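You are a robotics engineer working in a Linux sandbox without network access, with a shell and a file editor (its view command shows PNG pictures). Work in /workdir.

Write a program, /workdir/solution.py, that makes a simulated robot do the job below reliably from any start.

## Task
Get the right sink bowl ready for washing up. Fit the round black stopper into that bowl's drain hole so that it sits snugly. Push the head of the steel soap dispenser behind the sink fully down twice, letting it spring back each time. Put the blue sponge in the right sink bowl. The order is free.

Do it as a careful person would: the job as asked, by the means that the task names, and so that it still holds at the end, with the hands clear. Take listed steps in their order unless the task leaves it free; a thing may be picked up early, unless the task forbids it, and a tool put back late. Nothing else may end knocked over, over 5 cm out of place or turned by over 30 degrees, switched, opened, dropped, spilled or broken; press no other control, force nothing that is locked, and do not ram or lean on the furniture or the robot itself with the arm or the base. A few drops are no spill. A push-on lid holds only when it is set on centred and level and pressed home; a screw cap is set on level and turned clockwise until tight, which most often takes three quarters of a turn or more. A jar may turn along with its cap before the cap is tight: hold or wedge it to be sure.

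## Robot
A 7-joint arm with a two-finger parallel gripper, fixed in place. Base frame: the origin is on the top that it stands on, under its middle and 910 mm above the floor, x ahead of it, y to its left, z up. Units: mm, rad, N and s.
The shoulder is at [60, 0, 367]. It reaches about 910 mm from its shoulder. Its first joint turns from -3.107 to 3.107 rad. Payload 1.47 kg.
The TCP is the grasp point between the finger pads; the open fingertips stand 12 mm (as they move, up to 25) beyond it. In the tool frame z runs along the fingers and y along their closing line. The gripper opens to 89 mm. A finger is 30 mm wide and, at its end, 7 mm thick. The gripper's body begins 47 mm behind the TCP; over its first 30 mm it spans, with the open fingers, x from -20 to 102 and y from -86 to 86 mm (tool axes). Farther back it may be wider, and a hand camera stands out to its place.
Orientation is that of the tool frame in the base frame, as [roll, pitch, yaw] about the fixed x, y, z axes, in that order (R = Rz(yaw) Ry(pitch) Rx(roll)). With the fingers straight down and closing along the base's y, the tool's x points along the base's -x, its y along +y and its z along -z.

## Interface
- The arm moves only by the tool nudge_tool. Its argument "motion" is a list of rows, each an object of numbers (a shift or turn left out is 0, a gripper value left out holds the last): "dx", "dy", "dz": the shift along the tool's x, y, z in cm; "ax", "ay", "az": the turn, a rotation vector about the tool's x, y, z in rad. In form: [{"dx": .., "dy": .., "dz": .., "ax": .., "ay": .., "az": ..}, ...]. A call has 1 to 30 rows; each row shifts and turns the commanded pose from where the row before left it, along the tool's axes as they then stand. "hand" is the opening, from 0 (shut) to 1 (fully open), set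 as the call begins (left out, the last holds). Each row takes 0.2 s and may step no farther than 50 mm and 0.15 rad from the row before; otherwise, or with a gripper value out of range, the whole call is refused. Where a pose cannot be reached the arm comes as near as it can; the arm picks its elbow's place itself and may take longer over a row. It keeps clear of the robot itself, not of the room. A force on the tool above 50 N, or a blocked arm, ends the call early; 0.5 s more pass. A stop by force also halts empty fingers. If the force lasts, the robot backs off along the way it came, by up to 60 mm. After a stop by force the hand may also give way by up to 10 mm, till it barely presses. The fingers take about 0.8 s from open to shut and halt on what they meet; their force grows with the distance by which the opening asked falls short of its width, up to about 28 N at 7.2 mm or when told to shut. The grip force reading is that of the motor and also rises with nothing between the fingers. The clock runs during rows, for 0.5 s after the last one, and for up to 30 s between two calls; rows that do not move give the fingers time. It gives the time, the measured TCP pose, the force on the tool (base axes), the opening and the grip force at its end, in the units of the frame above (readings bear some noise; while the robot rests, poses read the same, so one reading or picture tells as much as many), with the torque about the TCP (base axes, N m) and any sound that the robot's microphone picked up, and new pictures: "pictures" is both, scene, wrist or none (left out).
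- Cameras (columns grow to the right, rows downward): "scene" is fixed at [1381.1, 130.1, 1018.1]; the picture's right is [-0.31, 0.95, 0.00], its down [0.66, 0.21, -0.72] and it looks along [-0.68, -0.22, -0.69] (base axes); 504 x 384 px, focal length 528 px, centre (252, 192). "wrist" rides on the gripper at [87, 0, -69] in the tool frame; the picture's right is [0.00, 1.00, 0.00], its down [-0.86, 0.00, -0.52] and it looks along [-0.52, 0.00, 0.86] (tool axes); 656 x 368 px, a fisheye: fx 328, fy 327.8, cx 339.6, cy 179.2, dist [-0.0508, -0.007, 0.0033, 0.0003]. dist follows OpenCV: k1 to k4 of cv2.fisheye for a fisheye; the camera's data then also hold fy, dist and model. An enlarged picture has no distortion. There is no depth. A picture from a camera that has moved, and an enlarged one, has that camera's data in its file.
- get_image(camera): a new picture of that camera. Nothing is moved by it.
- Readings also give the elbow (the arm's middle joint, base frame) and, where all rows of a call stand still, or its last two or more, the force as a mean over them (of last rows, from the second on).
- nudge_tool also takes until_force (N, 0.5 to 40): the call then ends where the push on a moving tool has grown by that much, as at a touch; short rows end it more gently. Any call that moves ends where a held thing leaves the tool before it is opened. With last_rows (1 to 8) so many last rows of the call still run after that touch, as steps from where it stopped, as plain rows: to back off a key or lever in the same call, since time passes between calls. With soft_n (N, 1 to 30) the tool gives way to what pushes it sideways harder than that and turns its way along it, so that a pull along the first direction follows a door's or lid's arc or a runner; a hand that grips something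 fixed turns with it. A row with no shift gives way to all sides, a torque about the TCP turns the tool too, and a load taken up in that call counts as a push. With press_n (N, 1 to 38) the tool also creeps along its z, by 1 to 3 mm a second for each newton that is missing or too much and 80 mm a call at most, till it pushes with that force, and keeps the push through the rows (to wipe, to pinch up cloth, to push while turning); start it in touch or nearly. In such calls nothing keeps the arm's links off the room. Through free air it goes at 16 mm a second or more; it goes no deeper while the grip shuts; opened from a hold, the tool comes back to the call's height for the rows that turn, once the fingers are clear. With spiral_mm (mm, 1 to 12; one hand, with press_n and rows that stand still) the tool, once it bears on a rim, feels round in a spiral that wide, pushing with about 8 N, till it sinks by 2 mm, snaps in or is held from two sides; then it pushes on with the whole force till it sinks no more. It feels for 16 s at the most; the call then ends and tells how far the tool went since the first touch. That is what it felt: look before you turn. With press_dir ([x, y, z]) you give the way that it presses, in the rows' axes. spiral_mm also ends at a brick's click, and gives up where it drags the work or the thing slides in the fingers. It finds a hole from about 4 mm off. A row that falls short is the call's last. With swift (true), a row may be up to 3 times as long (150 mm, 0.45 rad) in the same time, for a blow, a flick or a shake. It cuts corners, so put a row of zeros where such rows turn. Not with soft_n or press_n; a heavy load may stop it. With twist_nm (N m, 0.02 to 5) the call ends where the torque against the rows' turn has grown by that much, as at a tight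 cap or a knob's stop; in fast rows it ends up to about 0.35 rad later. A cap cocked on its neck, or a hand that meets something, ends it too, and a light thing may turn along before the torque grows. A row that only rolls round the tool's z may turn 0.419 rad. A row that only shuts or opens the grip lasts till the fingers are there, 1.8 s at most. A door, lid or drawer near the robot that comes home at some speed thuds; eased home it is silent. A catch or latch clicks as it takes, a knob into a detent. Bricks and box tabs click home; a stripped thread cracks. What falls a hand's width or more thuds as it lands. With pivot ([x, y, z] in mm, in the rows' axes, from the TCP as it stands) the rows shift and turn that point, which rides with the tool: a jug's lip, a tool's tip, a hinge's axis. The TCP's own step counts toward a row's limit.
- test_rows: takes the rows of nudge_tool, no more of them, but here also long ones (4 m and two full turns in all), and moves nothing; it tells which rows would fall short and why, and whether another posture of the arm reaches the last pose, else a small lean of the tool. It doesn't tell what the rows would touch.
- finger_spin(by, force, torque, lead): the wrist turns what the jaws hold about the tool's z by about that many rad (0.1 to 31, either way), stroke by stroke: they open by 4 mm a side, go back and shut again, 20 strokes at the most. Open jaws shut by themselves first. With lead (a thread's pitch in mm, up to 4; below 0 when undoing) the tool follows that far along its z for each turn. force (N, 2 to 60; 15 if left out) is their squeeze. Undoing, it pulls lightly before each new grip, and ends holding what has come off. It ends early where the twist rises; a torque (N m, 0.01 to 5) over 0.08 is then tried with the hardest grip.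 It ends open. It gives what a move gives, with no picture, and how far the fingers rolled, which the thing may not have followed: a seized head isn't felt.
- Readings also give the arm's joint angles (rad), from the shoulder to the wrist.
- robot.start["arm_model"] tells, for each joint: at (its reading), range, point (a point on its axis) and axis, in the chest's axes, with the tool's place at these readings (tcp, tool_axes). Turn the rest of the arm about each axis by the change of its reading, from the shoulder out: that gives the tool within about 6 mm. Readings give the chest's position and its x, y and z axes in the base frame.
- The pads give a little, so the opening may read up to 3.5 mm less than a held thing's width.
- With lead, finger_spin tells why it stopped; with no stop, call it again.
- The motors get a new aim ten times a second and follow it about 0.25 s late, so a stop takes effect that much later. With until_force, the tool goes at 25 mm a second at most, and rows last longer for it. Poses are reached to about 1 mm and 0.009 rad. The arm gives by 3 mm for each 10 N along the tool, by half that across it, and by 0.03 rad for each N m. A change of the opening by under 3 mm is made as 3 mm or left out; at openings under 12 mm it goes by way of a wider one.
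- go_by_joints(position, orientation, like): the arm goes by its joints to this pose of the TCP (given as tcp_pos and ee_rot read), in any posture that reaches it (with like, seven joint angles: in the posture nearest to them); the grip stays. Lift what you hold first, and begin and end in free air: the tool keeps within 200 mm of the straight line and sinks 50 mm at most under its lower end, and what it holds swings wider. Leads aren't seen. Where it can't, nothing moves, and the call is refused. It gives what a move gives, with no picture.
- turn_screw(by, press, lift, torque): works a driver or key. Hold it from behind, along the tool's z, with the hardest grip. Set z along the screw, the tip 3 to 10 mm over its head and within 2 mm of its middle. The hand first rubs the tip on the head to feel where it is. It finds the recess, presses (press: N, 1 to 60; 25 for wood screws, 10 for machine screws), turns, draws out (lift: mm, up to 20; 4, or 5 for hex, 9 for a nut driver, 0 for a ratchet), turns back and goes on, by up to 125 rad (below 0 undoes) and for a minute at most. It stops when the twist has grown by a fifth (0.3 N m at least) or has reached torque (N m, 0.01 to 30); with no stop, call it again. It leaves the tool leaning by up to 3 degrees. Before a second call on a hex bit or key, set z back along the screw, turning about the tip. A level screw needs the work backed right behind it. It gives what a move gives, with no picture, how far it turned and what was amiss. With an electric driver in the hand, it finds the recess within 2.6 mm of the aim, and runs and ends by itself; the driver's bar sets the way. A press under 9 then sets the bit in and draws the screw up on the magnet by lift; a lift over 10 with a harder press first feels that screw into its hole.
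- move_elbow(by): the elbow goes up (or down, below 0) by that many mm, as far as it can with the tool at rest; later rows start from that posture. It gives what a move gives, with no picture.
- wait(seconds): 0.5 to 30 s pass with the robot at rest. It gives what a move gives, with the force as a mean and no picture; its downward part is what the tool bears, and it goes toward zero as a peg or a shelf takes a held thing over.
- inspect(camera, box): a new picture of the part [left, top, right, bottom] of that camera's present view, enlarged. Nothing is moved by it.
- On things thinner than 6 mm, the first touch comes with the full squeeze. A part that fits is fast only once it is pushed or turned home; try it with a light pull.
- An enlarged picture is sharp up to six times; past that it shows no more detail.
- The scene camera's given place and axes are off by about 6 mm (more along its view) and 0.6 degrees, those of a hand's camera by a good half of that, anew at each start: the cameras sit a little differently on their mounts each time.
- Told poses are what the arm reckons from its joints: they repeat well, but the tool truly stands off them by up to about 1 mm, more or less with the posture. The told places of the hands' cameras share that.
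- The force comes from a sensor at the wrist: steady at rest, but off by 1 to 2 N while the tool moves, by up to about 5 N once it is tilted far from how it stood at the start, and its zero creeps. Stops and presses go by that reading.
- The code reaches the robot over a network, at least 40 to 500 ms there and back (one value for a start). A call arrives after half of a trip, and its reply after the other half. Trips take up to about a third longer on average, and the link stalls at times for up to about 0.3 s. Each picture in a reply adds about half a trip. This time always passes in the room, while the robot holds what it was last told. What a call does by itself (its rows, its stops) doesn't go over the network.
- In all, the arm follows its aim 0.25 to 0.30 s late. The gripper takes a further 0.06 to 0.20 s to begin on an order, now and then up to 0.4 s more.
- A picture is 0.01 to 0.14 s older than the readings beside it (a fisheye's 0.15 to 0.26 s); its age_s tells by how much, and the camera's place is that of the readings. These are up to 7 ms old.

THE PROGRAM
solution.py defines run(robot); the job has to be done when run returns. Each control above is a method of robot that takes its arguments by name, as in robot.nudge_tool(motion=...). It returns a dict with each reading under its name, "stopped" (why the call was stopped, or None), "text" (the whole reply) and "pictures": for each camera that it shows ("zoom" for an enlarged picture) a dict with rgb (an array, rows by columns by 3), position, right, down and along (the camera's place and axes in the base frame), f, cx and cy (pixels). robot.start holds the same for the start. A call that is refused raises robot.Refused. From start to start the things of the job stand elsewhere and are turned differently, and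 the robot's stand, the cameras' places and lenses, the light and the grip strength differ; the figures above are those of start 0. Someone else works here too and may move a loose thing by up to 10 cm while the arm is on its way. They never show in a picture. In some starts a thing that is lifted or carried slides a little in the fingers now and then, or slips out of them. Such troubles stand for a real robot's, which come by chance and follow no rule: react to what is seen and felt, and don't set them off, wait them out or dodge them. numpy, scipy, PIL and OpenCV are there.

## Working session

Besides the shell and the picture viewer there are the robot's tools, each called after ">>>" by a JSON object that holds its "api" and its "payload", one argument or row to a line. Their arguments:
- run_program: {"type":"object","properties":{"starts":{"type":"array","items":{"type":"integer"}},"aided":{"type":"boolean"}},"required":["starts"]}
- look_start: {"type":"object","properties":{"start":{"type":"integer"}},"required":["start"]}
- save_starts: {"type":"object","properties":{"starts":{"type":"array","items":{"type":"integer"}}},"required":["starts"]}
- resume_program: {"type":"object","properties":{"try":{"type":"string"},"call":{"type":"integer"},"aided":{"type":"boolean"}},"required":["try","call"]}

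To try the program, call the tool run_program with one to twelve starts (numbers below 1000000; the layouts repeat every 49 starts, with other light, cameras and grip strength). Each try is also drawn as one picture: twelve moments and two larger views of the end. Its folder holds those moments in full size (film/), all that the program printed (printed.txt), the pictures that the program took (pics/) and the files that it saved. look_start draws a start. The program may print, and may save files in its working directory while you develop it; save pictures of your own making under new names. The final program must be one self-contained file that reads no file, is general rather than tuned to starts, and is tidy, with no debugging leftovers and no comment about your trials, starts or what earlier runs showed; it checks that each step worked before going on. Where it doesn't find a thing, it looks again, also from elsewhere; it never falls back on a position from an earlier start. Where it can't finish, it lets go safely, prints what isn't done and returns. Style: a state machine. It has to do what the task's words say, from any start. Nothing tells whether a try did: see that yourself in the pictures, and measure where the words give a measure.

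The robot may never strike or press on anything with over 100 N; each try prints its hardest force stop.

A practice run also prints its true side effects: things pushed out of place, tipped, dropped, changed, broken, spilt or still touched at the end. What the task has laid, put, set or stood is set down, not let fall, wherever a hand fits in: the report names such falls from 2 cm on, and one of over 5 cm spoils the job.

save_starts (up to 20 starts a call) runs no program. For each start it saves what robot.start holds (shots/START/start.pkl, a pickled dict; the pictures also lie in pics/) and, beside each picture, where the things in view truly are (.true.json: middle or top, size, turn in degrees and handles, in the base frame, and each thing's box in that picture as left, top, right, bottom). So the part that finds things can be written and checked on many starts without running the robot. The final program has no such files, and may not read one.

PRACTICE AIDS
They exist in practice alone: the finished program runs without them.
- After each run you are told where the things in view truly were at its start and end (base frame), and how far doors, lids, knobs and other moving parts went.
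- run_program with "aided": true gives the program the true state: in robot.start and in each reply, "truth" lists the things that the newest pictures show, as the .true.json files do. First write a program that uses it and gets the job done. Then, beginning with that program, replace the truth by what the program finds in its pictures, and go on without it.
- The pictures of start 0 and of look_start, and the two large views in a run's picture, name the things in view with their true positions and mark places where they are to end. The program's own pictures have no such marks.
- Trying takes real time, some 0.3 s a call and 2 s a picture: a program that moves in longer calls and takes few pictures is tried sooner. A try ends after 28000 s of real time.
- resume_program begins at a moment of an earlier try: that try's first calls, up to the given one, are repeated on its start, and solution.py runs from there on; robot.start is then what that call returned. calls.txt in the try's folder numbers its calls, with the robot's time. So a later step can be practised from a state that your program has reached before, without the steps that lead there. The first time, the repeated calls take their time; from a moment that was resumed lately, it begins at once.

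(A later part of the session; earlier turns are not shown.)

```bash
cd /workdir && wc -l src/*.py && cat build.sh resb.sh && cat src/10_head.py src/20_room.py
```

```text
  166 src/10_head.py
  126 src/20_room.py
  273 src/30_vision.py
   89 src/40_arm.py
  164 src/50_plan.py
  477 src/60_job.py
 1295 total
#!/bin/bash
cd /workdir; cat src/*.py > solution.py
for f in "$@"; do cat dev/$f.py >> solution.py; done
python3 -m py_compile solution.py
#!/bin/bash
cd /workdir; r=$1; shift; ./build.sh wrap res "$@"; echo "_RES = '$(grep -m1 calibrate runs/$r/log.txt)'" >> solution.py
"""Ready the right sink bowl: seat the stopper, pump the soap twice, lay the sponge in.

Units are mm, rad and N, in the robot's base frame; the counter top is z = 0.
"""
from collections import Counter, namedtuple
from itertools import product

import cv2
import numpy as np
from scipy.ndimage import gaussian_filter, gaussian_filter1d, map_coordinates, maximum_filter
from scipy.optimize import least_squares
from scipy.spatial.transform import Rotation

UP = np.array([0.0, 0.0, 1.0])

# The arm and its hand.
SHOULDER = np.array([60.0, 0.0, 367.0])
WRIST_BACK, WRIST_SIDE = 246.6, 76.0    # the wrist centre: behind the TCP, off the tool's axis
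MAX_SPAN = 638.0                        # shoulder to wrist centre, a little short of stretched
MAX_TURN = 2.5                          # the hand's heading, either side of "camera outward"
FULL_GAP = 88.8
FINGER_WIDTH = 30.0
PAD_CORNER = 13.0                       # from the middle of a pad's end
CAMERA = np.array([87.0, 0.0, -69.0])   # in the tool frame
CAMERA_SLANT = 0.545                    # between the camera's axis and the fingers

# The things. An outline is a rounded rectangle (a circle where both halves are 0) that lies
# `height` over the middle of the thing's top; it is darker inside (sign 1) or outside (-1).
Outline = namedtuple("Outline", "half_x half_y radius height sign", defaults=[1])
BOWL_FLOOR, FLANGE_TOP = -224.0, -223.3
DRAIN_HOLE, DRAIN_FLANGE = Outline(0, 0, 43.0, 0), Outline(0, 0, 56.0, 0)
STOPPER_RINGS = [Outline(0, 0, 44.5, 0),            # its rim,
                 Outline(0, 0, 38.1, -1.3, -1),     # its steel face
                 Outline(0, 0, 22.0, -6.0)]         # and the cup in its middle
STOPPER_HEIGHT = 15.5
PLUG_WIDTH = 75.0                       # of the stopper's body, under its rim
STAND_TURN = 1.7                        # from lying on its face to where it tips onto its base
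RIM_THICKNESS = 2.8                     # seen at a slant, it makes the stopper seem farther off
SEATED_RIM = 2.2                        # the seated stopper's rim over the drain's flange
FIN_DEPTH, CUP_DEPTH = 2.0, 11.2        # under the rim: the fin's top, fingertips beside the fin
FIN_GAP = 8.8                           # the opening that straddles the fin inside the cup
PUMP_HEAD = Outline(0, 0, 11.5, 0)
PUMP_HEIGHT, PUMP_STROKE = 94.0, 14.0
SPONGE_TOP = Outline(47.5, 26.5, 9.0, 0)
SPONGE_LENGTH, SPONGE_WIDTH, SPONGE_HEIGHT = 113.0, 71.0, 20.0

# A way to hold a thing: the opening asked, the openings that show it is held, the one to let go.
Hold = namedtuple("Hold", "thing squeeze least most release")
FIN_HOLD = Hold("stopper", 0.0, 1.2, 6.0, FIN_GAP)
PLUG_HOLD = Hold("stopper", PLUG_WIDTH - 12, PLUG_WIDTH - 8, PLUG_WIDTH + 8, FULL_GAP)
SPONGE_HOLD = Hold("sponge", 48.0, 40.0, SPONGE_WIDTH, 82.0)


# ---------------------------------------------------------------- geometry

def turn(vector):
    return Rotation.from_rotvec(vector).as_matrix()


def unit(vector):
    return vector / np.linalg.norm(vector, axis=-1, keepdims=True)


def heading(angle):
    return np.stack([np.cos(angle), np.sin(angle), 0.0 * angle], -1)


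def wrap(angle):
    return (angle + np.pi) % (2 * np.pi) - np.pi


def bearing(point):
    """The direction in which a point lies from the shoulder."""
    return np.arctan2(point[1] - SHOULDER[1], point[0] - SHOULDER[0])


def at_height(point, z):
    return np.array([point[0], point[1], z], float)


def level_distance(a, b):
    return float(np.hypot(a[0] - b[0], a[1] - b[1]))


def beyond(points, half_x, half_y, radius):
    """The signed level distance from points to a rounded rectangle about the origin."""
    x, y = np.abs(points[..., 0]) - half_x, np.abs(points[..., 1]) - half_y
    return np.hypot(np.maximum(x, 0), np.maximum(y, 0)) + np.minimum(np.maximum(x, y), 0) - radius


def tipping(normal):
    """The rotation vector that tips the vertical onto a unit vector."""
    axis = np.cross(UP, normal)
    size = np.linalg.norm(axis)
    return axis * np.arctan2(size, normal[2]) / max(size, 1e-9)


def outward(direction, angle):
    """The lean that swings hanging fingers by an angle towards a compass direction."""
    return np.cross(heading(direction), UP) * angle


def tip_length(gap):
    """How far the fingertips stand beyond the TCP at an opening."""
    return float(np.interp(gap, [0, 10, 40, 62, 75, 89], [24.7, 25.2, 23.7, 21.0, 17.5, 12.3]))


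class Pose:
    """A tool pose: fingers down with the camera towards `yaw`, then tipped by `lean`."""

    def __init__(self, position, yaw, lean=(0.0, 0.0, 0.0)):
        self.p = np.array(position, float)
        self.yaw = bearing(self.p) + wrap(yaw - bearing(self.p))
        self.lean = np.array(lean, float)
        upright = np.stack([heading(yaw), heading(yaw - np.pi / 2), -UP], 1)
        self.R = turn(self.lean) @ upright
        self.axis = self.R[:, 2]

    @classmethod
    def from_matrix(cls, position, matrix):
        lean = tipping(-matrix[:, 2])
        side = turn(-lean) @ matrix[:, 0]
        return cls(position, np.arctan2(side[1], side[0]), lean)

    def at(self, position):
        return Pose(position, self.yaw, self.lean)

    def moved(self, shift):
        return self.at(self.p + shift)

    def backed(self, distance):
        return self.moved(-distance * self.axis)

    def towards(self, other, share):
        return Pose(self.p + share * (other.p - self.p), self.yaw + share * (other.yaw - self.yaw),
                    self.lean + share * (other.lean - self.lean))

    def path(self, other, step, swing):
        """Evenly spaced poses from here to another pose, the last one included."""
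        angle = np.hypot(other.yaw - self.yaw, 1.3 * np.linalg.norm(other.lean - self.lean))
        count = int(np.ceil(max(np.linalg.norm(other.p - self.p) / step, angle / swing, 1e-6)))
        return [self.towards(other, (i + 1) / count) for i in range(count)]

    def resembles(self, other):
        return np.linalg.norm(self.p - other.p) < 20 and np.abs(self.R - other.R).max() < 0.2

    def eye(self):
        return self.p + self.R @ CAMERA

    def wrist(self):
        """The wrist centre, which the arm keeps on the shoulder's side of the tool."""
        back = self.p - WRIST_BACK * self.axis
        inward = SHOULDER - back
        return back + WRIST_SIDE * unit(inward - (inward @ self.axis) * self.axis)

    def in_reach(self):
        return (np.linalg.norm(self.wrist() - SHOULDER) <= MAX_SPAN
                and abs(self.yaw - bearing(self.p)) <= MAX_TURN)


def viewpoint(target, distance, yaw, lean=(0.0, 0.0, 0.0), rise=0.2):
    """The pose from which the hand camera sees a point `rise` above its picture's middle."""
    pose = Pose(target, yaw, lean)
    slant = CAMERA_SLANT - rise
    return pose.moved(-pose.R @ (CAMERA + distance * np.array([-np.sin(slant), 0, np.cos(slant)])))


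# ---------------------------------------------------------------- the room

def beads(start, end, radius):
    """Spheres (x, y, z, radius) strung along a line."""
    count = int(np.linalg.norm(np.subtract(end, start)) / max(0.7 * radius, 8.0)) + 2
    return np.c_[np.linspace(start, end, count), np.full(count, float(radius))]


def hand_spheres(gap):
    """The hand and the last link as spheres in the tool frame, less the very fingertips."""
    parts = [beads((0, 0, -120), (0, 0, -260), 42), beads(CAMERA, CAMERA, 20),
             beads(CAMERA, (40, 0, -118), 10), beads((-42, 0, -92), (-42, 0, -108), 19)]
    for side in (-1, 1):
        finger, knuckle = side * (gap / 2 + 7), (0, side * (46 + 0.37 * gap), -68)
        root = (0, finger, tip_length(gap) - 45)
        parts += [beads((0, 26 * side, -70), (0, 22 * side, -140), 28),
                  beads(root, knuckle, 8), beads(knuckle, (0, 45 * side, -85), 8)]
        parts += [beads((x, finger, root[2]), (x, finger, root[2] + 28), 7) for x in (-8, 8)]
    return np.vstack(parts)


class Room:
    """The kitchen's fittings, laid out from the drain that the camera has found."""

    # Boxes (x0, x1, y0, y1, z0, z1), with x and y counted from the drain.
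    FITTINGS = [(-900, 900, -500, -380, 0, 900),     # wall
                (-228, 900, -400, -281, 0, 98),      # ledge
                (176, 228, -258, -153, 0, 77),       # tap: knob
                (176, 228, -258, -200, 0, 105),      # tap: body
                (195, 209, -172, -157, 0, 172),      # tap: lever
                (186, 218, -246, -212, 0, 425),      # tap: riser
                (184, 220, -246, 12, 330, 425),      # tap: arch
                (184, 220, -28, 12, 220, 425),       # tap: spout
                (-196, -63, -274, -150, 0, 22),      # soap dish
                (-370, -322, -204, -154, 0, 22),     # disposer button
                (-900, -400, -400, 90, 0, 260)]      # dishes
    BACK_STRIP = (-120, 150, -281, -170, 0, 100)     # kept clear until the pump is found
    STAND = (-300, 205, -150, 250, 0, 112)           # the robot's own plate, in the base frame
    FRONT_STRIP = 265.0                              # the middle of the counter before the bowls

    def __init__(self, drain):
        self.drain = np.array(drain, float)
        self.origin = at_height(drain, 0.0)
        self.middle = self.spot(4, 29, 0)            # of the right bowl
        self.seat = self.drain + SEATED_RIM * UP     # of the stopper's rim
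        self.pump = None

    def spot(self, x, y, z):
        return self.origin + (x, y, z)

    def boxes(self):
        boxes = [np.add(box, np.repeat(self.origin, 2)) for box in self.FITTINGS] + [self.STAND]
        if self.pump is None:
            boxes.append(np.add(self.BACK_STRIP, np.repeat(self.origin, 2)))
        else:
            foot = np.repeat(at_height(self.pump, 0.0), 2)
            boxes += [foot + (-23, 23, -23, 23, 0, 25), foot + (-13, 13, -13, 13, 0, self.pump[2]),
                      foot + (0, 80, -6, 30, 70, self.pump[2])]
        return np.array(boxes, float)

    def inside_bowl(self, points):
        """The level distance from points to the right bowl's wall; negative outside it."""
        local = np.asarray(points) - self.middle
        half = np.interp(local[..., 2], [-224, -214, -190, -25], [120, 136, 150, 175])
        corner = np.interp(local[..., 2], [-224, -25], [55, 98])
        return -beyond(local, half - corner, half + 7 - corner, corner)

    def ground(self, point):
        """The spot under a point, on the counter or on the right bowl's floor."""
        return at_height(point, BOWL_FLOOR if self.inside_bowl(at_height(point, 0.0)) > 0 else 0.0)

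    def distance(self, points):
        """The distance from points to the nearest fitting."""
        wall, z = self.inside_bowl(points), points[:, 2]
        free = np.where(z > 0, np.hypot(np.maximum(wall, 0), z),
                        np.minimum(np.maximum(wall, z), z - BOWL_FLOOR))
        boxes = self.boxes()
        out = np.maximum(boxes[:, 0::2] - points[:, None], points[:, None] - boxes[:, 1::2])
        to_box = np.linalg.norm(np.maximum(out, 0), axis=2) + np.minimum(out.max(2), 0)
        return np.minimum(free, to_box.min(1))

    def in_sight(self, eye, target, radius):
        """Whether no fitting hides a point, or what lies within a radius of it, from an eye."""
        ends = target + radius * heading(np.arange(6) * np.pi / 3)
        shares = np.linspace(50 / np.linalg.norm(eye - target), 1, 30)[:, None, None]
        return self.distance((ends + shares * (eye - ends)).reshape(-1, 3)).min() > 0

    def clearance(self, pose, hand):
        """The least room that the hand, the wrist and the forearm have in a pose."""
        wrist = pose.wrist()
        forearm = wrist + 130 * unit(SHOULDER + 120 * UP - wrist)
        hinge = 48 * unit(np.cross(pose.axis, SHOULDER - wrist))
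        spheres = np.vstack([np.c_[hand[:, :3] @ pose.R.T + pose.p, hand[:, 3]],
                             beads(pose.p - WRIST_BACK * pose.axis, wrist, 48),
                             beads(wrist - hinge, wrist + hinge, 45), beads(wrist, forearm, 48)])
        return float((self.distance(spheres[:, :3]) - spheres[:, 3]).min())

    def first_free(self, poses, gap, margin):
        """The first pose that is in reach and has the margin of room, or None."""
        hand = hand_spheres(gap)
        return next((pose for pose in poses
                     if pose.in_reach() and self.clearance(pose, hand) >= margin), None)

    def route(self, start, goal, gap):
        """Waypoints to a goal: straight if that is free, else by way of the air over the bowl."""
        hand = hand_spheres(gap)
        hub = Pose(self.spot(-40, 60, 150), (start.yaw + goal.yaw) / 2)
        leave = [[], [start.backed(70)], [start.at(at_height(start.p, max(start.p[2], 150)))],
                 [start.backed(40), start.at(hub.p)]]
        arrive = [[], [goal.backed(70)], [goal.at(at_height(goal.p, max(goal.p[2], 150)))],
                  [goal.at(hub.p), goal.backed(40)]]
        routes = sorted((a + via + b + [goal] for a, via, b in product(leave, ([], [hub]), arrive)),
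                        key=len)
        wanted = min(20.0, self.clearance(start, hand) - 1, self.clearance(goal, hand) - 1)
        best, best_room = None, -np.inf
        for route in routes:
            poses = [pose for a, b in zip([start] + route, route) for pose in a.path(b, 25, 0.2)]
            room = min(self.clearance(pose, hand) for pose in poses)
            room -= 10 * sum(not pose.in_reach() for pose in poses)
            if room >= wanted:
                return route
            if room > best_room:
                best, best_room = route, room
        return best
```

```bash
cd /workdir && cat src/40_arm.py src/50_plan.py
```

```text
# ---------------------------------------------------------------- the arm

class Setback(Exception):
    """A step did not work; the state machine decides how to go on."""


class Arm:
    """Moves the tool to poses in the base frame, and takes pictures."""

    def __init__(self, robot):
        self.robot = robot
        self.mount = np.zeros(6)
        self.read(robot.start)
        self.aim = self.pose        # the commanded pose, from which the next rows start

    def read(self, reply):
        matrix = Rotation.from_euler("xyz", reply["ee_rot"]).as_matrix()
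        self.pose = Pose.from_matrix(reply["tcp_pos"], matrix)
        self.force = np.array(reply.get("mean force", reply["contact_force"]), float)
        self.gap, self.grip = reply["finger_gap"], reply["finger_force"]
        self.stop = reply["stopped"]

    def send(self, poses, **options):
        """Run one row per pose. Returns whether all of them ran."""
        rows, last = [], self.aim
        for pose in poses:
            shift = last.R.T @ (pose.p - last.p) / 10
            twist = Rotation.from_matrix(last.R.T @ pose.R).as_rotvec()
            rows.append(dict(zip(("dx", "dy", "dz", "ax", "ay", "az"), map(float, (*shift, *twist)))))
            last = pose
        self.read(self.robot.nudge_tool(motion=rows, **options))
        self.aim = self.pose if self.stop else last
        return not self.stop

    def follow(self, poses, **options):
        return all(self.send(poses[i:i + 30], **options) for i in range(0, len(poses), 30))

    def move(self, *goals, step=40.0, swing=0.13, **options):
        """Go through poses in free air and come to rest."""
        poses = [pose for a, b in zip((self.aim,) + goals, goals) for pose in a.path(b, step, swing)]
        if not self.follow(poses + [goals[-1]], **options):
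            raise Setback(f"a move was cut short ({self.stop})")
        miss = np.linalg.norm(self.pose.p - self.aim.p)
        self.aim = self.pose if miss > 4 else self.aim.towards(self.pose, 0.4)
        if miss > 10:
            raise Setback("a move fell short")

    def settle(self, goal):
        """Repeat a move until the tool stands within a millimetre of its goal."""
        for _ in range(4):
            self.move(goal, step=20.0)
            if np.linalg.norm(self.pose.p - goal.p) < 1.0:
                return

    def touch(self, goal, force, step=2.0):
        """Go towards a pose until the tool meets something. Returns whether it did."""
        return not self.follow(self.aim.path(goal, step, 0.03), until_force=force)

    def set_gap(self, gap):
        self.send([self.aim] * 3, hand=float(np.clip(gap / FULL_GAP, 0, 1)))

    def rest(self, seconds=0.5):
        """Stand still, and return the mean force on the tool."""
        self.read(self.robot.wait(seconds=seconds))
        return self.force

    def take_posture(self, pose):
        """Go to a pose with the elbow up and the wrist joints near their middles."""
        facing = bearing(pose.p)
        self.read(self.robot.go_by_joints(
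            position=pose.p.tolist(), orientation=Rotation.from_matrix(pose.R).as_euler("xyz").tolist(),
            like=[float(facing), 0.0, 0.0, 1.9, 0.0, 1.3, float(facing - pose.yaw)]))
        self.aim = self.pose

    def seen(self, picture, camera):
        return View(picture, camera, self.mount * (camera == "wrist"))

    def view(self, camera="wrist"):
        return self.seen(self.robot.get_image(camera=camera)["pictures"][camera], camera)

    def zoom(self, point, radius, overview=None):
        """An enlarged picture of what lies within a radius of a point of the present view."""
        overview = overview or self.view()
        box = overview.box(point, radius)
        if box is None:
            return overview
        reply = self.robot.inspect(camera=overview.camera, box=box)
        return self.seen(reply["pictures"]["zoom"], overview.camera)


# ---------------------------------------------------------------- planning

SpongeGrip = namedtuple("SpongeGrip", "pose offset pitch skew")


def fin_poses(stopper, pitch):
    """Both ways to straddle the fin, the hand tipped along it by `pitch`; the plainer first."""
    tilt = turn(tipping(stopper.normal))
    fin = stopper.length @ tilt
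    yaw, facing = np.arctan2(fin[1], fin[0]), bearing(stopper.centre)
    sides = sorted((yaw, yaw + np.pi), key=lambda side: abs(wrap(side - facing)))
    return [in_cup(stopper, Pose.from_matrix(
        stopper.centre, tilt @ Pose(stopper.centre, side, outward(side, pitch)).R)) for side in sides]


def in_cup(stopper, pose):
    """A pose of the same orientation with the straddling fingertips down in the stopper's cup."""
    slant = np.linalg.norm(np.cross(pose.axis, stopper.normal))
    tips = stopper.centre - (CUP_DEPTH - 12 * slant) * stopper.normal
    return pose.at(tips - tip_length(FIN_GAP) * pose.axis)


def seating_lean(room):
    """The least outward lean with which the hand reaches down to the drain."""
    facing = bearing(room.drain)
    for angle in np.arange(0.0, 0.5, 0.02):
        if Pose(room.drain + 8 * UP, facing, outward(facing, angle)).in_reach():
            return float(angle)
    return 0.5


def plan_stopper_drag(stopper, room):
    """A leaning pose in the cup and the shift that brings the stopper into the open, or None."""
    if stopper.centre[2] > 0:
        goal = room.spot(0, min(room.FRONT_STRIP, stopper.centre[1] - room.origin[1] + 20), 0)
        goal[0] = np.clip(stopper.centre[0], 340.0, 700.0)
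    else:
        goal = room.spot(-10, 80, 0)
    shift = at_height(goal - stopper.centre, 0.0)
    leans = [outward(direction, angle) for angle in np.arange(0.0, 0.7, 0.04)
             for direction in (bearing(stopper.centre), np.arctan2(-shift[1], -shift[0]))]
    pose = room.first_free((in_cup(stopper, Pose(base.p, base.yaw, lean))
                            for lean, base in product(leans, fin_poses(stopper, 0.0))), FIN_GAP, -5)
    return None if pose is None or np.linalg.norm(shift) < 5 else (pose, shift)


def plug_pose(point, yaw, pitch, first_pitch):
    """The hand tipped by `pitch`; the pads' corners that were lowest at first flank a point."""
    pose = Pose(point, yaw, outward(yaw, pitch))
    return pose.moved(-pose.R @ (-np.sign(first_pitch) * PAD_CORNER, 0, tip_length(PLUG_WIDTH)))


def plan_stopper_turn(centre, room):
    """The poses in which to take an overturned stopper and to let it go, or None.

    Between the two the hand tips far enough to stand the stopper just past upright on its edge.
    Where it lacks the room for that, it only moves the stopper to a better place.
    """
    hand = hand_spheres(FULL_GAP)
    yaws = bearing(centre) + np.outer((-1, 1), np.arange(0.7, 2.4, 0.2)).ravel()

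    def roomiest(poses):
        scored = [(min(room.clearance(pose.moved(rise * UP), hand) for rise in (0, 100, 200)), pose)
                  for pose in poses if pose.in_reach()]
        clearance, pose = max(scored, key=lambda score: score[0], default=(0, None))
        return pose if clearance >= 8 else None

    plug = centre + 3.5 * UP
    standing = at_height(room.middle, BOWL_FLOOR + STOPPER_RINGS[0].radius)
    for pitch in (0.85, -0.6, 0.75, -0.55, 0.05, 0.2, 0.35, -0.2):
        if abs(pitch) > 0.5:
            second = pitch - np.sign(pitch) * STAND_TURN
            spots = [(standing + np.sign(second) * reach * heading(yaw), yaw)
                     for yaw, reach in product(yaws, (100, 115, 130))]
        else:
            second, spots = pitch, [(room.spot(-10, 85, plug[2]), yaw) for yaw in yaws]
        grip = roomiest(plug_pose(plug, yaw, pitch, pitch) for yaw in yaws)
        release = grip and roomiest(plug_pose(spot, yaw, second, pitch) for spot, yaw in spots)
        if release and not release.resembles(grip):
            return grip, release
    return None


def sponge_pose(top, yaw, offset, pitch, skew=0.0):
    """Fingers across a level sponge's width, `offset` from its middle along the heading `yaw`.

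    The hand is tipped along the fingers' plane by `pitch` and turned off square by `skew`.
    """
    pose = Pose(top, yaw + skew, outward(yaw + skew, pitch))
    tip = tip_length(SPONGE_HOLD.squeeze)
    pad = np.array(list(product(np.linspace(-0.5, 0.5, 9) * FINGER_WIDTH, [0], tip - np.arange(30))))
    pad = pad @ pose.R.T
    lowest = pad[:, 2].min()
    contact = pad[pad[:, 2] < lowest + SPONGE_HEIGHT - 2].mean(0)
    return pose.moved(offset * heading(yaw) - at_height(contact, lowest + SPONGE_HEIGHT - 2))


def sponge_approach(pose):
    """The poses through which the open fingers come down round the sponge."""
    return [pose.moved(20 * UP).backed(35), pose.moved(20 * UP), pose]


def plan_sponge_grip(sponge, room, obstructed):
    """The plainest grip that has room, is in reach and is unlike the obstructed ones; or None."""
    def cost(choice):
        _, offset, pitch, skew = choice
        return abs(offset) / 120 + abs(pitch) + 0.3 * max(-pitch, 0) + 3 * abs(skew)

    yaw = np.arctan2(sponge.length[1], sponge.length[0])
    hand = hand_spheres(FULL_GAP)
    choices = sorted(product((yaw, yaw + np.pi), (0, -10, 10, -20, 20, -28, 28),
                             np.arange(-0.6, 1.06, 0.15), np.arange(-0.45, 0.46, 0.09)), key=cost)
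    for margin in (6.0, 2.0):
        for side, offset, pitch, skew in choices:
            pose = sponge_pose(sponge.centre, side, offset, pitch, skew)
            if (pose.in_reach() and not any(pose.resembles(other) for other in obstructed)
                    and all(room.clearance(stage, hand) >= margin
                            for stage in reversed(sponge_approach(pose)))):
                return SpongeGrip(pose, offset, pitch, skew)
    return None


def plan_sponge_drag(sponge, room):
    """Shut fingertips on the sponge's top and the shift that brings it into the open, or None."""
    goal = room.spot(70, -190, 0) if sponge.centre[2] > 0 else room.spot(-10, 60, 0)
    towards = at_height(goal - sponge.centre, 0.0)
    shift = unit(towards) * min(np.linalg.norm(towards), 55.0)
    directions = np.arctan2(-shift[1], -shift[0]), bearing(sponge.centre)
    poses = (Pose(sponge.centre + offset * sponge.length, yaw, outward(away, lean)).backed(tip_length(0))
             for lean, offset, away, yaw in product(np.arange(0.0, 0.8, 0.15), (0, -30, 30), directions,
                                                    np.arange(-6, 6) * np.pi / 6))
    hand = hand_spheres(0.0)
    return next(((pose, shift) for pose in poses
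                 if all(stage.in_reach() and room.clearance(stage, hand) >= 10
                        for stage in (pose, pose.moved(shift)))), None)


def plan_sponge_rest(room, grip, yaw_now):
    """Where to lay the held sponge flat on the bowl's floor beside the drain: (pose, top) or None.

    Where the bowl has no room for the grip's pitch, the sponge swivels flat between the pads.
    """
    footprint = np.array(list(product(np.linspace(-0.5, 0.5, 7) * SPONGE_LENGTH,
                                      np.linspace(-0.5, 0.5, 3) * SPONGE_WIDTH, [3 - SPONGE_HEIGHT])))
    spots = []
    for x, y, yaw in product(range(-96, 101, 8), range(-16, 131, 8), np.arange(-12, 12) * np.pi / 12):
        top = room.spot(x, y, BOWL_FLOOR + SPONGE_HEIGHT)
        outline = top + footprint @ turn(yaw * UP).T
        free = min(room.inside_bowl(outline).min() + 5,
                   np.linalg.norm(outline[:, :2] - room.drain[:2], axis=1).min() - 45)
        if free >= 5:
            spots.append((abs(yaw - yaw_now) - min(free, 16) / 4, top, yaw))
    spots.sort(key=lambda spot: spot[0])
    hand = hand_spheres(SPONGE_HOLD.release)
    for swivel in (0.0, 0.1, 0.2, 0.3, 0.45, 0.6, 0.75, 0.9):
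        for _, top, yaw in spots:
            pitch = grip.pitch - np.copysign(swivel, grip.pitch)
            pose = sponge_pose(top, yaw, grip.offset, pitch, grip.skew)
            if pose.in_reach() and all(room.clearance(pose.moved(rise * UP), hand) >= 10
                                       for rise in (0, 40, 120, 240)):
                return pose, top
    return None
```

```bash
cd /workdir && cat src/60_job.py
```

```text
# ---------------------------------------------------------------- the job

class Job:
    """The state machine. Each state does one step, checks it and names the next state."""

    # Part of the job: (the state that begins it, how often it may be begun).
    PARTS = {"stopper": ("find_stopper", 10), "pump": ("find_pump", 4), "sponge": ("find_sponge", 10)}

    def __init__(self, robot):
        self.robot = robot
        self.arm = Arm(robot)
        self.room = None
        self.begun = Counter()
        self.done = set()
        self.last_seen = {}             # thing: where to look for it first
        self.hold = None                # on the thing in the fingers
        self.stopper = self.overturned = self.sponge = None
        self.stopper_in_hand = None     # its centre in the tool frame
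        self.sponge_grip = None
        self.obstructed = []            # grips of the sponge on the way to which the arm was stopped
        self.centrings = self.presses = 0

    def run(self):
        state = "take_posture"
        while state:
            try:
                state = getattr(self, state)()
            except (Setback, self.robot.Refused) as setback:
                print(f"{state}: {setback}")
                state = {"withdraw": None, "recover": "next_part"}.get(state, "recover")
        self.report()

    def report(self):
        left = {"stopper": "the stopper is not seated in the drain",
                "pump": f"the soap pump was pressed home {self.presses} of 2 times",
                "sponge": "the sponge is not set down in the right bowl"}
        for part, text in left.items():
            if part not in self.done:
                print("Not done:", text)
        if self.done == set(left):
            print("Done: the stopper is seated, the pump pressed twice, the sponge in the bowl.")

    # ---- shared moves

    def travel(self, goal, gap=None):
        """Go to a pose round the fittings, setting the opening on the way."""
        options = {} if gap is None else {"hand": gap / FULL_GAP}
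        self.arm.move(*self.room.route(self.arm.aim, goal, max(gap or 0, self.arm.gap)), **options)

    def look_at(self, target, distance, yaw, radius=0.0):
        """Take a steep, open view of a point with the hand camera, as near a heading as it can be."""
        choices = sorted(product(np.arange(-3.0, 3.1, 0.5), (0.0, 0.15, 0.3, 0.45, 0.6), (0, 60, 140)),
                         key=lambda choice: abs(choice[0]) + 3 * choice[1] + choice[2] / 50)
        poses = [viewpoint(target, distance + farther, yaw + off, outward(bearing(target), lean))
                 for off, lean, farther in choices]
        pose = self.room.first_free((pose for spread in (radius, radius / 2, 0.0) for pose in poses
                                     if self.room.in_sight(pose.eye(), target, spread)), FULL_GAP, 18)
        if pose is None:
            raise Setback("there is no place from which to look")
        self.travel(pose, FULL_GAP)
        return self.arm.view()

    def search(self, thing, places):
        """Pictures in which to seek a loose thing: its last place, the given ones, the room."""
        last = self.last_seen.pop(thing, None)
        if last is not None:
            yield self.look_at(last, 340, self.arm.aim.yaw, 60)
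        for place, yaw in places:
            yield self.look_at(place, 450, yaw)
        self.travel(Pose(self.room.spot(-180, 0, 400), 0.0))
        yield self.arm.view("scene")

    def take(self, hold):
        self.arm.set_gap(hold.squeeze)
        self.hold = hold
        self.check_hold()

    def still_holding(self):
        return self.hold.least < self.arm.gap < self.hold.most and self.arm.grip > 1.5

    def check_hold(self):
        if not self.still_holding():
            raise Setback(f"the {self.hold.thing} is not between the fingers")

    def let_go(self):
        self.arm.set_gap(self.hold.release)
        self.hold = None

    # ---- getting the bearings

    def take_posture(self):
        self.arm.move(self.arm.aim.at((360, -40, 480)))
        self.arm.take_posture(Pose((380, 60, 440), np.pi / 2))
        return "next_part"

    def next_part(self):
        if self.room is None:
            self.begun["drain"] += 1
            return "find_drain" if self.begun["drain"] <= 3 else None
        for part, (state, tries) in self.PARTS.items():
            if part not in self.done and self.begun[part] < tries:
                self.begun[part] += 1
                return state
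        return "withdraw"

    def find_drain(self):
        """Find the right bowl's drain, and calibrate the hand camera on it from three sides."""
        arm = self.arm
        for place in ((380, 60, 440), (440, -20, 480), (340, -60, 500)):
            arm.move(Pose(place, np.pi / 2))
            for guess in spot_drains(arm.view()) or spot_drains(arm.view("scene")):
                arm.move(viewpoint(guess, 640, np.pi / 2).moved((-70, 0, 0)))
                drain = measure_drain(arm.zoom(guess, 110), guess)
                if drain is not None:
                    return self.calibrate_on(at_height(drain.centre, FLANGE_TOP))
        raise Setback("no drain was seen")

    def calibrate_on(self, guess):
        self.room, sightings = Room(guess), []
        self.arm.mount = np.zeros(6)
        for distance, yaw in ((380, 1.5), (300, 0.0), (300, -1.6), (220, -1.6)):
            view = self.arm.zoom(guess, 75, self.look_at(guess, distance, yaw, 50))
            drain = measure_drain(view, guess)
            if drain is not None:
                sightings.append((view, drain))
        if len(sightings) < 3:
            self.travel(Pose(self.room.spot(-120, 100, 440), np.pi / 2))
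            self.room = None
            raise Setback("the drain did not show from enough sides")
        drain, self.arm.mount = calibrate(sightings)
        self.room = Room(drain)
        return "next_part"

    # ---- the stopper

    def find_stopper(self):
        room = self.room
        places = [(room.spot(-40, 230, 0), 1.5), (room.spot(0, 30, -150), 1.5),
                  (room.spot(-40, 200, 0), -1.5), (room.spot(0, 30, -150), -1.5),
                  (room.spot(-180, 100, 0), 0.0)]
        for view in self.search("stopper", places):
            guesses = spot_stoppers(view, room)[:3] + [room.seat]
            rims = (measure_rim(self.arm.zoom(guess, 85, view), guess, 25)
                    for guess in guesses if view.box(guess, 85))
            rim = next((rim for rim in rims if rim and rim.support > 0.5), None)
            self.stopper = rim and self.examine_stopper(rim.centre)
            if self.stopper:
                self.last_seen["stopper"] = self.stopper.centre
                return "grip_stopper"
            self.overturned = self.examine_overturned(spot_overturned(view, room, 0.3))
            if self.overturned is not None:
                self.last_seen["stopper"] = self.overturned
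                return "turn_stopper"
        self.begun["stopper"] += 4
        raise Setback("the stopper was not seen")

    def examine_stopper(self, guess):
        """The stopper's pose from close by, or None if it is not near the guess."""
        for distance, side in ((200, 0.0), (220, 1.2)):
            view = self.look_at(guess, distance, bearing(guess) + side, 45)
            stopper = measure_stopper(self.arm.zoom(guess, 72, view), guess)
            if stopper is not None:
                return stopper
        return None

    def examine_overturned(self, guess):
        """The middle of a stopper that lies on its face near a guess, from close by, or None."""
        if guess is None:
            return None
        view = self.look_at(guess, 260, np.pi / 2, 45)
        return spot_overturned(self.arm.zoom(guess, 72, view), self.room, 0.55)

    def turn_stopper(self):
        """Stand a stopper that lies on its face on its edge, and let it tip onto its base."""
        arm, plan = self.arm, plan_stopper_turn(self.overturned, self.room)
        if plan is None:
            raise Setback("there is no room to turn the stopper over")
        grip, release = plan
        self.travel(grip.moved(30 * UP), FULL_GAP)
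        arm.settle(grip.moved(20 * UP))
        if arm.touch(grip, 4.0) and arm.pose.p[2] - grip.p[2] > 5:
            raise Setback("the fingers did not get round the stopper")
        self.take(PLUG_HOLD)
        upright = Pose(at_height(self.room.middle, BOWL_FLOOR + 110), grip.yaw)
        arm.move(arm.aim.moved(50 * UP), upright, Pose(upright.p, release.yaw), release.moved(25 * UP),
                 step=15.0, swing=0.1)
        arm.touch(release.moved(-10 * UP), 3.0)
        self.let_go()
        arm.move(arm.aim.moved(20 * UP).backed(15), arm.aim.moved(100 * UP), step=8.0)
        self.last_seen["stopper"] = self.room.ground(release.p)
        return "next_part"

    def enter_cup(self, pose):
        """Lower the straddling fingers into the stopper's cup, after a last look at it."""
        arm, stopper = self.arm, self.stopper
        self.travel(pose.backed(45), FIN_GAP)
        rim = measure_rim(arm.zoom(stopper.centre, 62), stopper.centre, 8, stopper.normal)
        if rim is None or rim.support < 0.4 or np.linalg.norm(rim.centre - stopper.centre) > 6:
            raise Setback("the stopper is no longer where it was")
        along, across = pose.R[:, 0], pose.R[:, 1]
        pose = pose.moved(0.5 * ((rim.centre - stopper.centre) @ across) * across)
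        for shift in (0 * along, 2 * along, -2 * along, 1.6 * across, -1.6 * across):
            arm.settle(pose.moved(shift).backed(14))
            arm.touch(pose.moved(shift).backed(-5), 3.5, step=1.2)
            if (pose.p - arm.pose.p) @ pose.axis < 3.5:
                return
            arm.move(arm.aim.backed(8))
        raise Setback("the fingers did not get into the stopper's cup")

    def pinch_fin(self):
        arm = self.arm
        self.take(FIN_HOLD)
        self.stopper_in_hand = (self.stopper.centre - arm.pose.p) @ arm.pose.R * (1, 0, 1)

    def grip_stopper(self):
        pose = self.room.first_free(fin_poses(self.stopper, seating_lean(self.room)), FIN_GAP, -5)
        if pose is None:
            return "drag_stopper"
        self.enter_cup(pose)
        self.pinch_fin()
        self.arm.move(self.arm.aim.moved(20 * UP), step=8.0)
        self.check_hold()
        return "carry_stopper"

    def drag_stopper(self):
        """Slide a stopper that cannot be gripped where it lies to a place where it can."""
        arm, plan = self.arm, plan_stopper_drag(self.stopper, self.room)
        if plan is None:
            raise Setback("the stopper lies out of reach")
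        pose, shift = plan
        self.enter_cup(pose)
        arm.touch(arm.aim.moved(shift), 12.0, step=5.0)
        self.last_seen["stopper"] = self.stopper.centre + at_height(arm.pose.p - pose.p, 0.0)
        arm.move(arm.aim.backed(40), step=10.0)
        return "next_part"

    def seating_pose(self, yaw):
        """The tool's pose that has the held stopper level in its seat."""
        pose = Pose(self.room.seat, yaw, outward(yaw, seating_lean(self.room)))
        return pose.moved(-pose.R @ self.stopper_in_hand)

    def carry_stopper(self):
        """Carry it low along the counter, squarely over the bowl's edge and down to the drain."""
        arm, room = self.arm, self.room
        start, facing = arm.aim, bearing(room.drain)
        swing = 0.0 if seating_lean(room) else 2.0
        over = self.seating_pose(np.clip(start.yaw, facing - swing, facing + swing)).moved(22 * UP)
        stops = [start.p]
        if start.p[2] > 0:
            if start.p[0] > room.origin[0] + 90:
                stops += [room.spot(x, room.FRONT_STRIP, start.p[2])
                          for x in (start.p[0] - room.origin[0] - 20, 50)]
            stops += [np.clip(stops[-1], room.spot(-50, -30, 0), room.spot(50, 90, start.p[2])),
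                      at_height(over.p, start.p[2] - 30)]
        arm.move(*[start.at(stop) for stop in stops[1:]], over, step=22.0, swing=0.09)
        self.check_hold()
        return "seat_stopper"

    def seat_stopper(self):
        """Lower it into the drain, feeling for the hole if it stands on the edge, and press it home."""
        arm = self.arm
        seat = self.seating_pose(arm.aim.yaw)
        arm.settle(seat.moved(18 * UP))
        arm.touch(seat.moved(-6 * UP), 5.0, step=1.5)
        if arm.pose.p[2] - seat.p[2] > 3:
            self.check_hold()
            arm.send([arm.aim] * 5, press_n=10.0, spiral_mm=7.0, press_dir=(-arm.aim.R[2]).tolist())
            arm.aim = arm.pose
        return "press_stopper"

    def press_stopper(self):
        arm = self.arm
        self.check_hold()
        arm.touch(arm.aim.moved(-16 * UP), 16.0, step=0.8)
        self.let_go()
        self.last_seen["stopper"] = self.room.seat
        arm.move(arm.aim.backed(30), step=8.0)
        return "check_stopper"

    def check_stopper(self):
        """See that it lies level, at its full depth and in the middle of the drain."""
        seat = self.room.seat
        self.done.discard("stopper")
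        self.stopper = stopper = self.examine_stopper(seat)
        if stopper is None or stopper.centre[2] > seat[2] + 3 or level_distance(stopper.centre, seat) > 7:
            raise Setback("the stopper does not sit in the drain")
        level = stopper.normal[2] > np.cos(0.05)
        if (level_distance(stopper.centre, seat) > 2.2 or not level) and self.centrings < 3:
            return "centre_stopper"
        if not level:
            raise Setback("the stopper sits crooked in the drain")
        self.done.add("stopper")
        return "next_part"

    def centre_stopper(self):
        """Slide a stopper that sits to one side of the drain to its middle."""
        arm, room = self.arm, self.room
        self.centrings += 1
        self.last_seen["stopper"] = room.seat
        pose = room.first_free(fin_poses(self.stopper, seating_lean(room)), FIN_GAP, -5)
        if pose is None:
            return "drag_stopper"
        self.enter_cup(pose)
        self.pinch_fin()
        arm.settle(self.seating_pose(arm.aim.yaw).moved(3 * UP))
        return "press_stopper"

    # ---- the soap pump

    def find_pump(self):
        """Find the pump's head on the strip behind the bowl, from two sides."""
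        middle = self.room.spot(0, -225, PUMP_HEIGHT)
        turned = 0.3 * (self.begun["pump"] - 1)
        views = [self.arm.zoom(middle, 140, self.look_at(middle, 250, yaw))
                 for yaw in (np.pi / 2 - turned, -np.pi / 2 + turned)]
        self.room.pump = measure_pump(views, middle, (150, 60))
        if self.room.pump is None:
            raise Setback("the soap pump was not seen")
        return "press_pump" if self.presses < 2 else "check_pump"

    def press_pump(self):
        """Push the head down with the shut fingers until it comes to its hard stop."""
        arm, head = self.arm, self.room.pump
        facing = bearing(head)
        poses = (Pose(head, facing, outward(facing, lean)).backed(tip_length(0))
                 for lean in np.arange(0.0, 0.5, 0.02))
        top = next((pose for pose in poses if pose.in_reach()), None)
        if top is None:
            raise Setback("the soap pump is out of reach")
        self.travel(top.moved(30 * UP), 0.0)
        arm.settle(top.moved(8 * UP))
        zero, trace, bottomed = arm.rest(), [], False
        push, depth = np.zeros(3), -8.0
        while not bottomed and depth < PUMP_STROKE + 8 and len(trace) < 30:
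            step = np.clip(min(max(PUMP_STROKE - depth, 3.0), (43 - push[2]) / 3.5), 1.0, 10.0)
            goal = arm.aim.moved(at_height(0.08 * push, -step))     # gives way to a sideways push
            if not arm.follow(arm.aim.path(goal, 3.5, 0.1) + [goal] * 2):
                break
            push, depth = arm.force - zero, top.p[2] - arm.pose.p[2]
            trace.append((push[2], depth))
            stalled = any(push[2] - force > 8 and depth - deep < 0.9 for force, deep in trace)
            bottomed = push[2] > 40 or stalled and depth > PUMP_STROKE / 2
        arm.move(top.moved(30 * UP), step=6.0)
        if not bottomed or abs(depth - PUMP_STROKE) > 6:
            raise Setback("the pump's head did not go down to its stop")
        self.presses += 1
        return "check_pump"

    def check_pump(self):
        """See that the head has sprung back to its full height."""
        head = self.room.pump
        view = self.look_at(head, 230, -np.pi / 2)
        for _ in range(3):
            seen = measure_pump([self.arm.zoom(head, 45, view)], head, (25, 25))
            if seen is not None and level_distance(seen, head) < 2.5:
                break
            self.arm.rest(1.5)
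        else:
            raise Setback("the pump's head was not seen back up")
        if self.presses < 2:
            return "press_pump"
        self.done.add("pump")
        return "next_part"

    # ---- the sponge

    def find_sponge(self):
        room = self.room
        places = [(room.spot(40, -150, 0), -1.5), (room.spot(0, 30, -150), 1.5),
                  (room.spot(60, -120, 0), 1.5), (room.spot(0, 30, -150), -1.5),
                  (room.spot(-150, 0, 0), 0.0)]
        for view in self.search("sponge", places):
            for guess in spot_sponges(view, room)[:2]:
                self.sponge = self.examine_sponge(guess)
                if self.sponge:
                    self.last_seen["sponge"] = self.sponge.centre
                    return "grip_sponge"
        self.begun["sponge"] += 4
        raise Setback("the sponge was not seen")

    def examine_sponge(self, guess):
        """The sponge's top from close by, or None if it is not near the guess."""
        for yaw in (self.arm.aim.yaw, self.arm.aim.yaw + 2.0):
            view = self.look_at(guess, 290, yaw, 60)
            sponge = measure_sponge(self.arm.zoom(guess, 115, view), guess)
            if sponge is not None:
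                flat = SPONGE_HEIGHT + (0.0 if sponge.centre[2] > -20 else BOWL_FLOOR)
                height = max(flat, sponge.centre[2] - 5)
                return sponge._replace(centre=view.onto(sponge.centre, height))
        return None

    def grip_sponge(self):
        arm, sponge = self.arm, self.sponge
        self.sponge_grip = plan_sponge_grip(sponge, self.room, self.obstructed)
        if self.sponge_grip is None:
            return "drag_sponge"
        ready, above, pose = sponge_approach(self.sponge_grip.pose)
        self.travel(ready, FULL_GAP)
        view = arm.view()
        again = measure_sponge(view, sponge.centre)
        if again is None or level_distance(view.onto(again.centre, sponge.centre[2]), sponge.centre) > 7:
            raise Setback("the sponge is no longer where it was")
        if not arm.follow(arm.aim.path(above, 15.0, 0.1)) or arm.touch(pose, 5.0, step=4.0):
            if arm.pose.p[2] - pose.p[2] > 6:
                self.obstructed.append(pose)
                raise Setback("the arm met something on its way to the sponge")
        self.take(SPONGE_HOLD)
        arm.move(arm.aim.moved(18 * UP), step=7.0)
        self.check_hold()
        return "carry_sponge"

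    def drag_sponge(self):
        """Slide a sponge that cannot be gripped where it lies to a place where it can."""
        arm, plan = self.arm, plan_sponge_drag(self.sponge, self.room)
        if plan is None:
            raise Setback("there is no room to grip the sponge")
        pose, shift = plan
        self.travel(pose.moved(30 * UP), 0.0)
        arm.touch(pose.moved(-10 * UP), 4.0, step=2.0)
        arm.touch(arm.aim.moved(shift - 2 * UP), 15.0, step=5.0)
        self.last_seen["sponge"] = self.sponge.centre + shift
        arm.move(arm.aim.moved(40 * UP), step=10.0)
        return "next_part"

    def carry_sponge(self):
        """Carry it over the bowl, lower it onto the floor and let go of it there."""
        arm, room = self.arm, self.room
        plan = plan_sponge_rest(room, self.sponge_grip, arm.aim.yaw)
        if plan is None:
            raise Setback("there is no room to lay the sponge down")
        (rest, top), start = plan, arm.aim
        if start.p[2] > 0:
            over = room.spot(0, 10, 60)
            stops = [start.moved((0, 100, 10)), start.at(over), rest.at(over), rest.at(at_height(rest.p, 20))]
        else:
            stops = room.route(start, rest.moved(18 * UP), SPONGE_HOLD.squeeze)[:-1]
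        arm.move(*stops, rest.moved(18 * UP), step=22.0, swing=0.1)
        arm.touch(rest.moved(-1.0 * UP), 10.0, step=4.0)
        self.check_hold()
        self.let_go()
        self.last_seen["sponge"] = top
        arm.move(arm.aim.moved(60 * UP), step=15.0)
        return "check_sponge"

    def check_sponge(self):
        sponge = self.examine_sponge(self.last_seen["sponge"])
        if sponge is None or sponge.centre[2] > BOWL_FLOOR + SPONGE_WIDTH:
            raise Setback("the sponge does not lie on the bowl's floor")
        self.done.add("sponge")
        return "check_stopper" if "stopper" in self.done else "next_part"

    # ---- endings

    def recover(self):
        """After a setback, set down what is still held, and get clear."""
        arm, room = self.arm, self.room
        arm.rest(1.0)
        arm.aim = arm.pose
        if self.hold:
            ground = room.ground(arm.pose.p)
            self.last_seen[self.hold.thing] = ground + 20 * UP
            if self.still_holding():
                arm.touch(arm.aim.at(ground + 10 * UP), 6.0, step=5.0)
            self.let_go()
        if room is not None:
            arm.move(arm.aim.backed(25), step=10.0)
        return "next_part"

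    def withdraw(self):
        self.travel(Pose(self.room.spot(-140, 60, 330), 0.0), FULL_GAP)
        return None


def run(robot):
    Job(robot).run()
```

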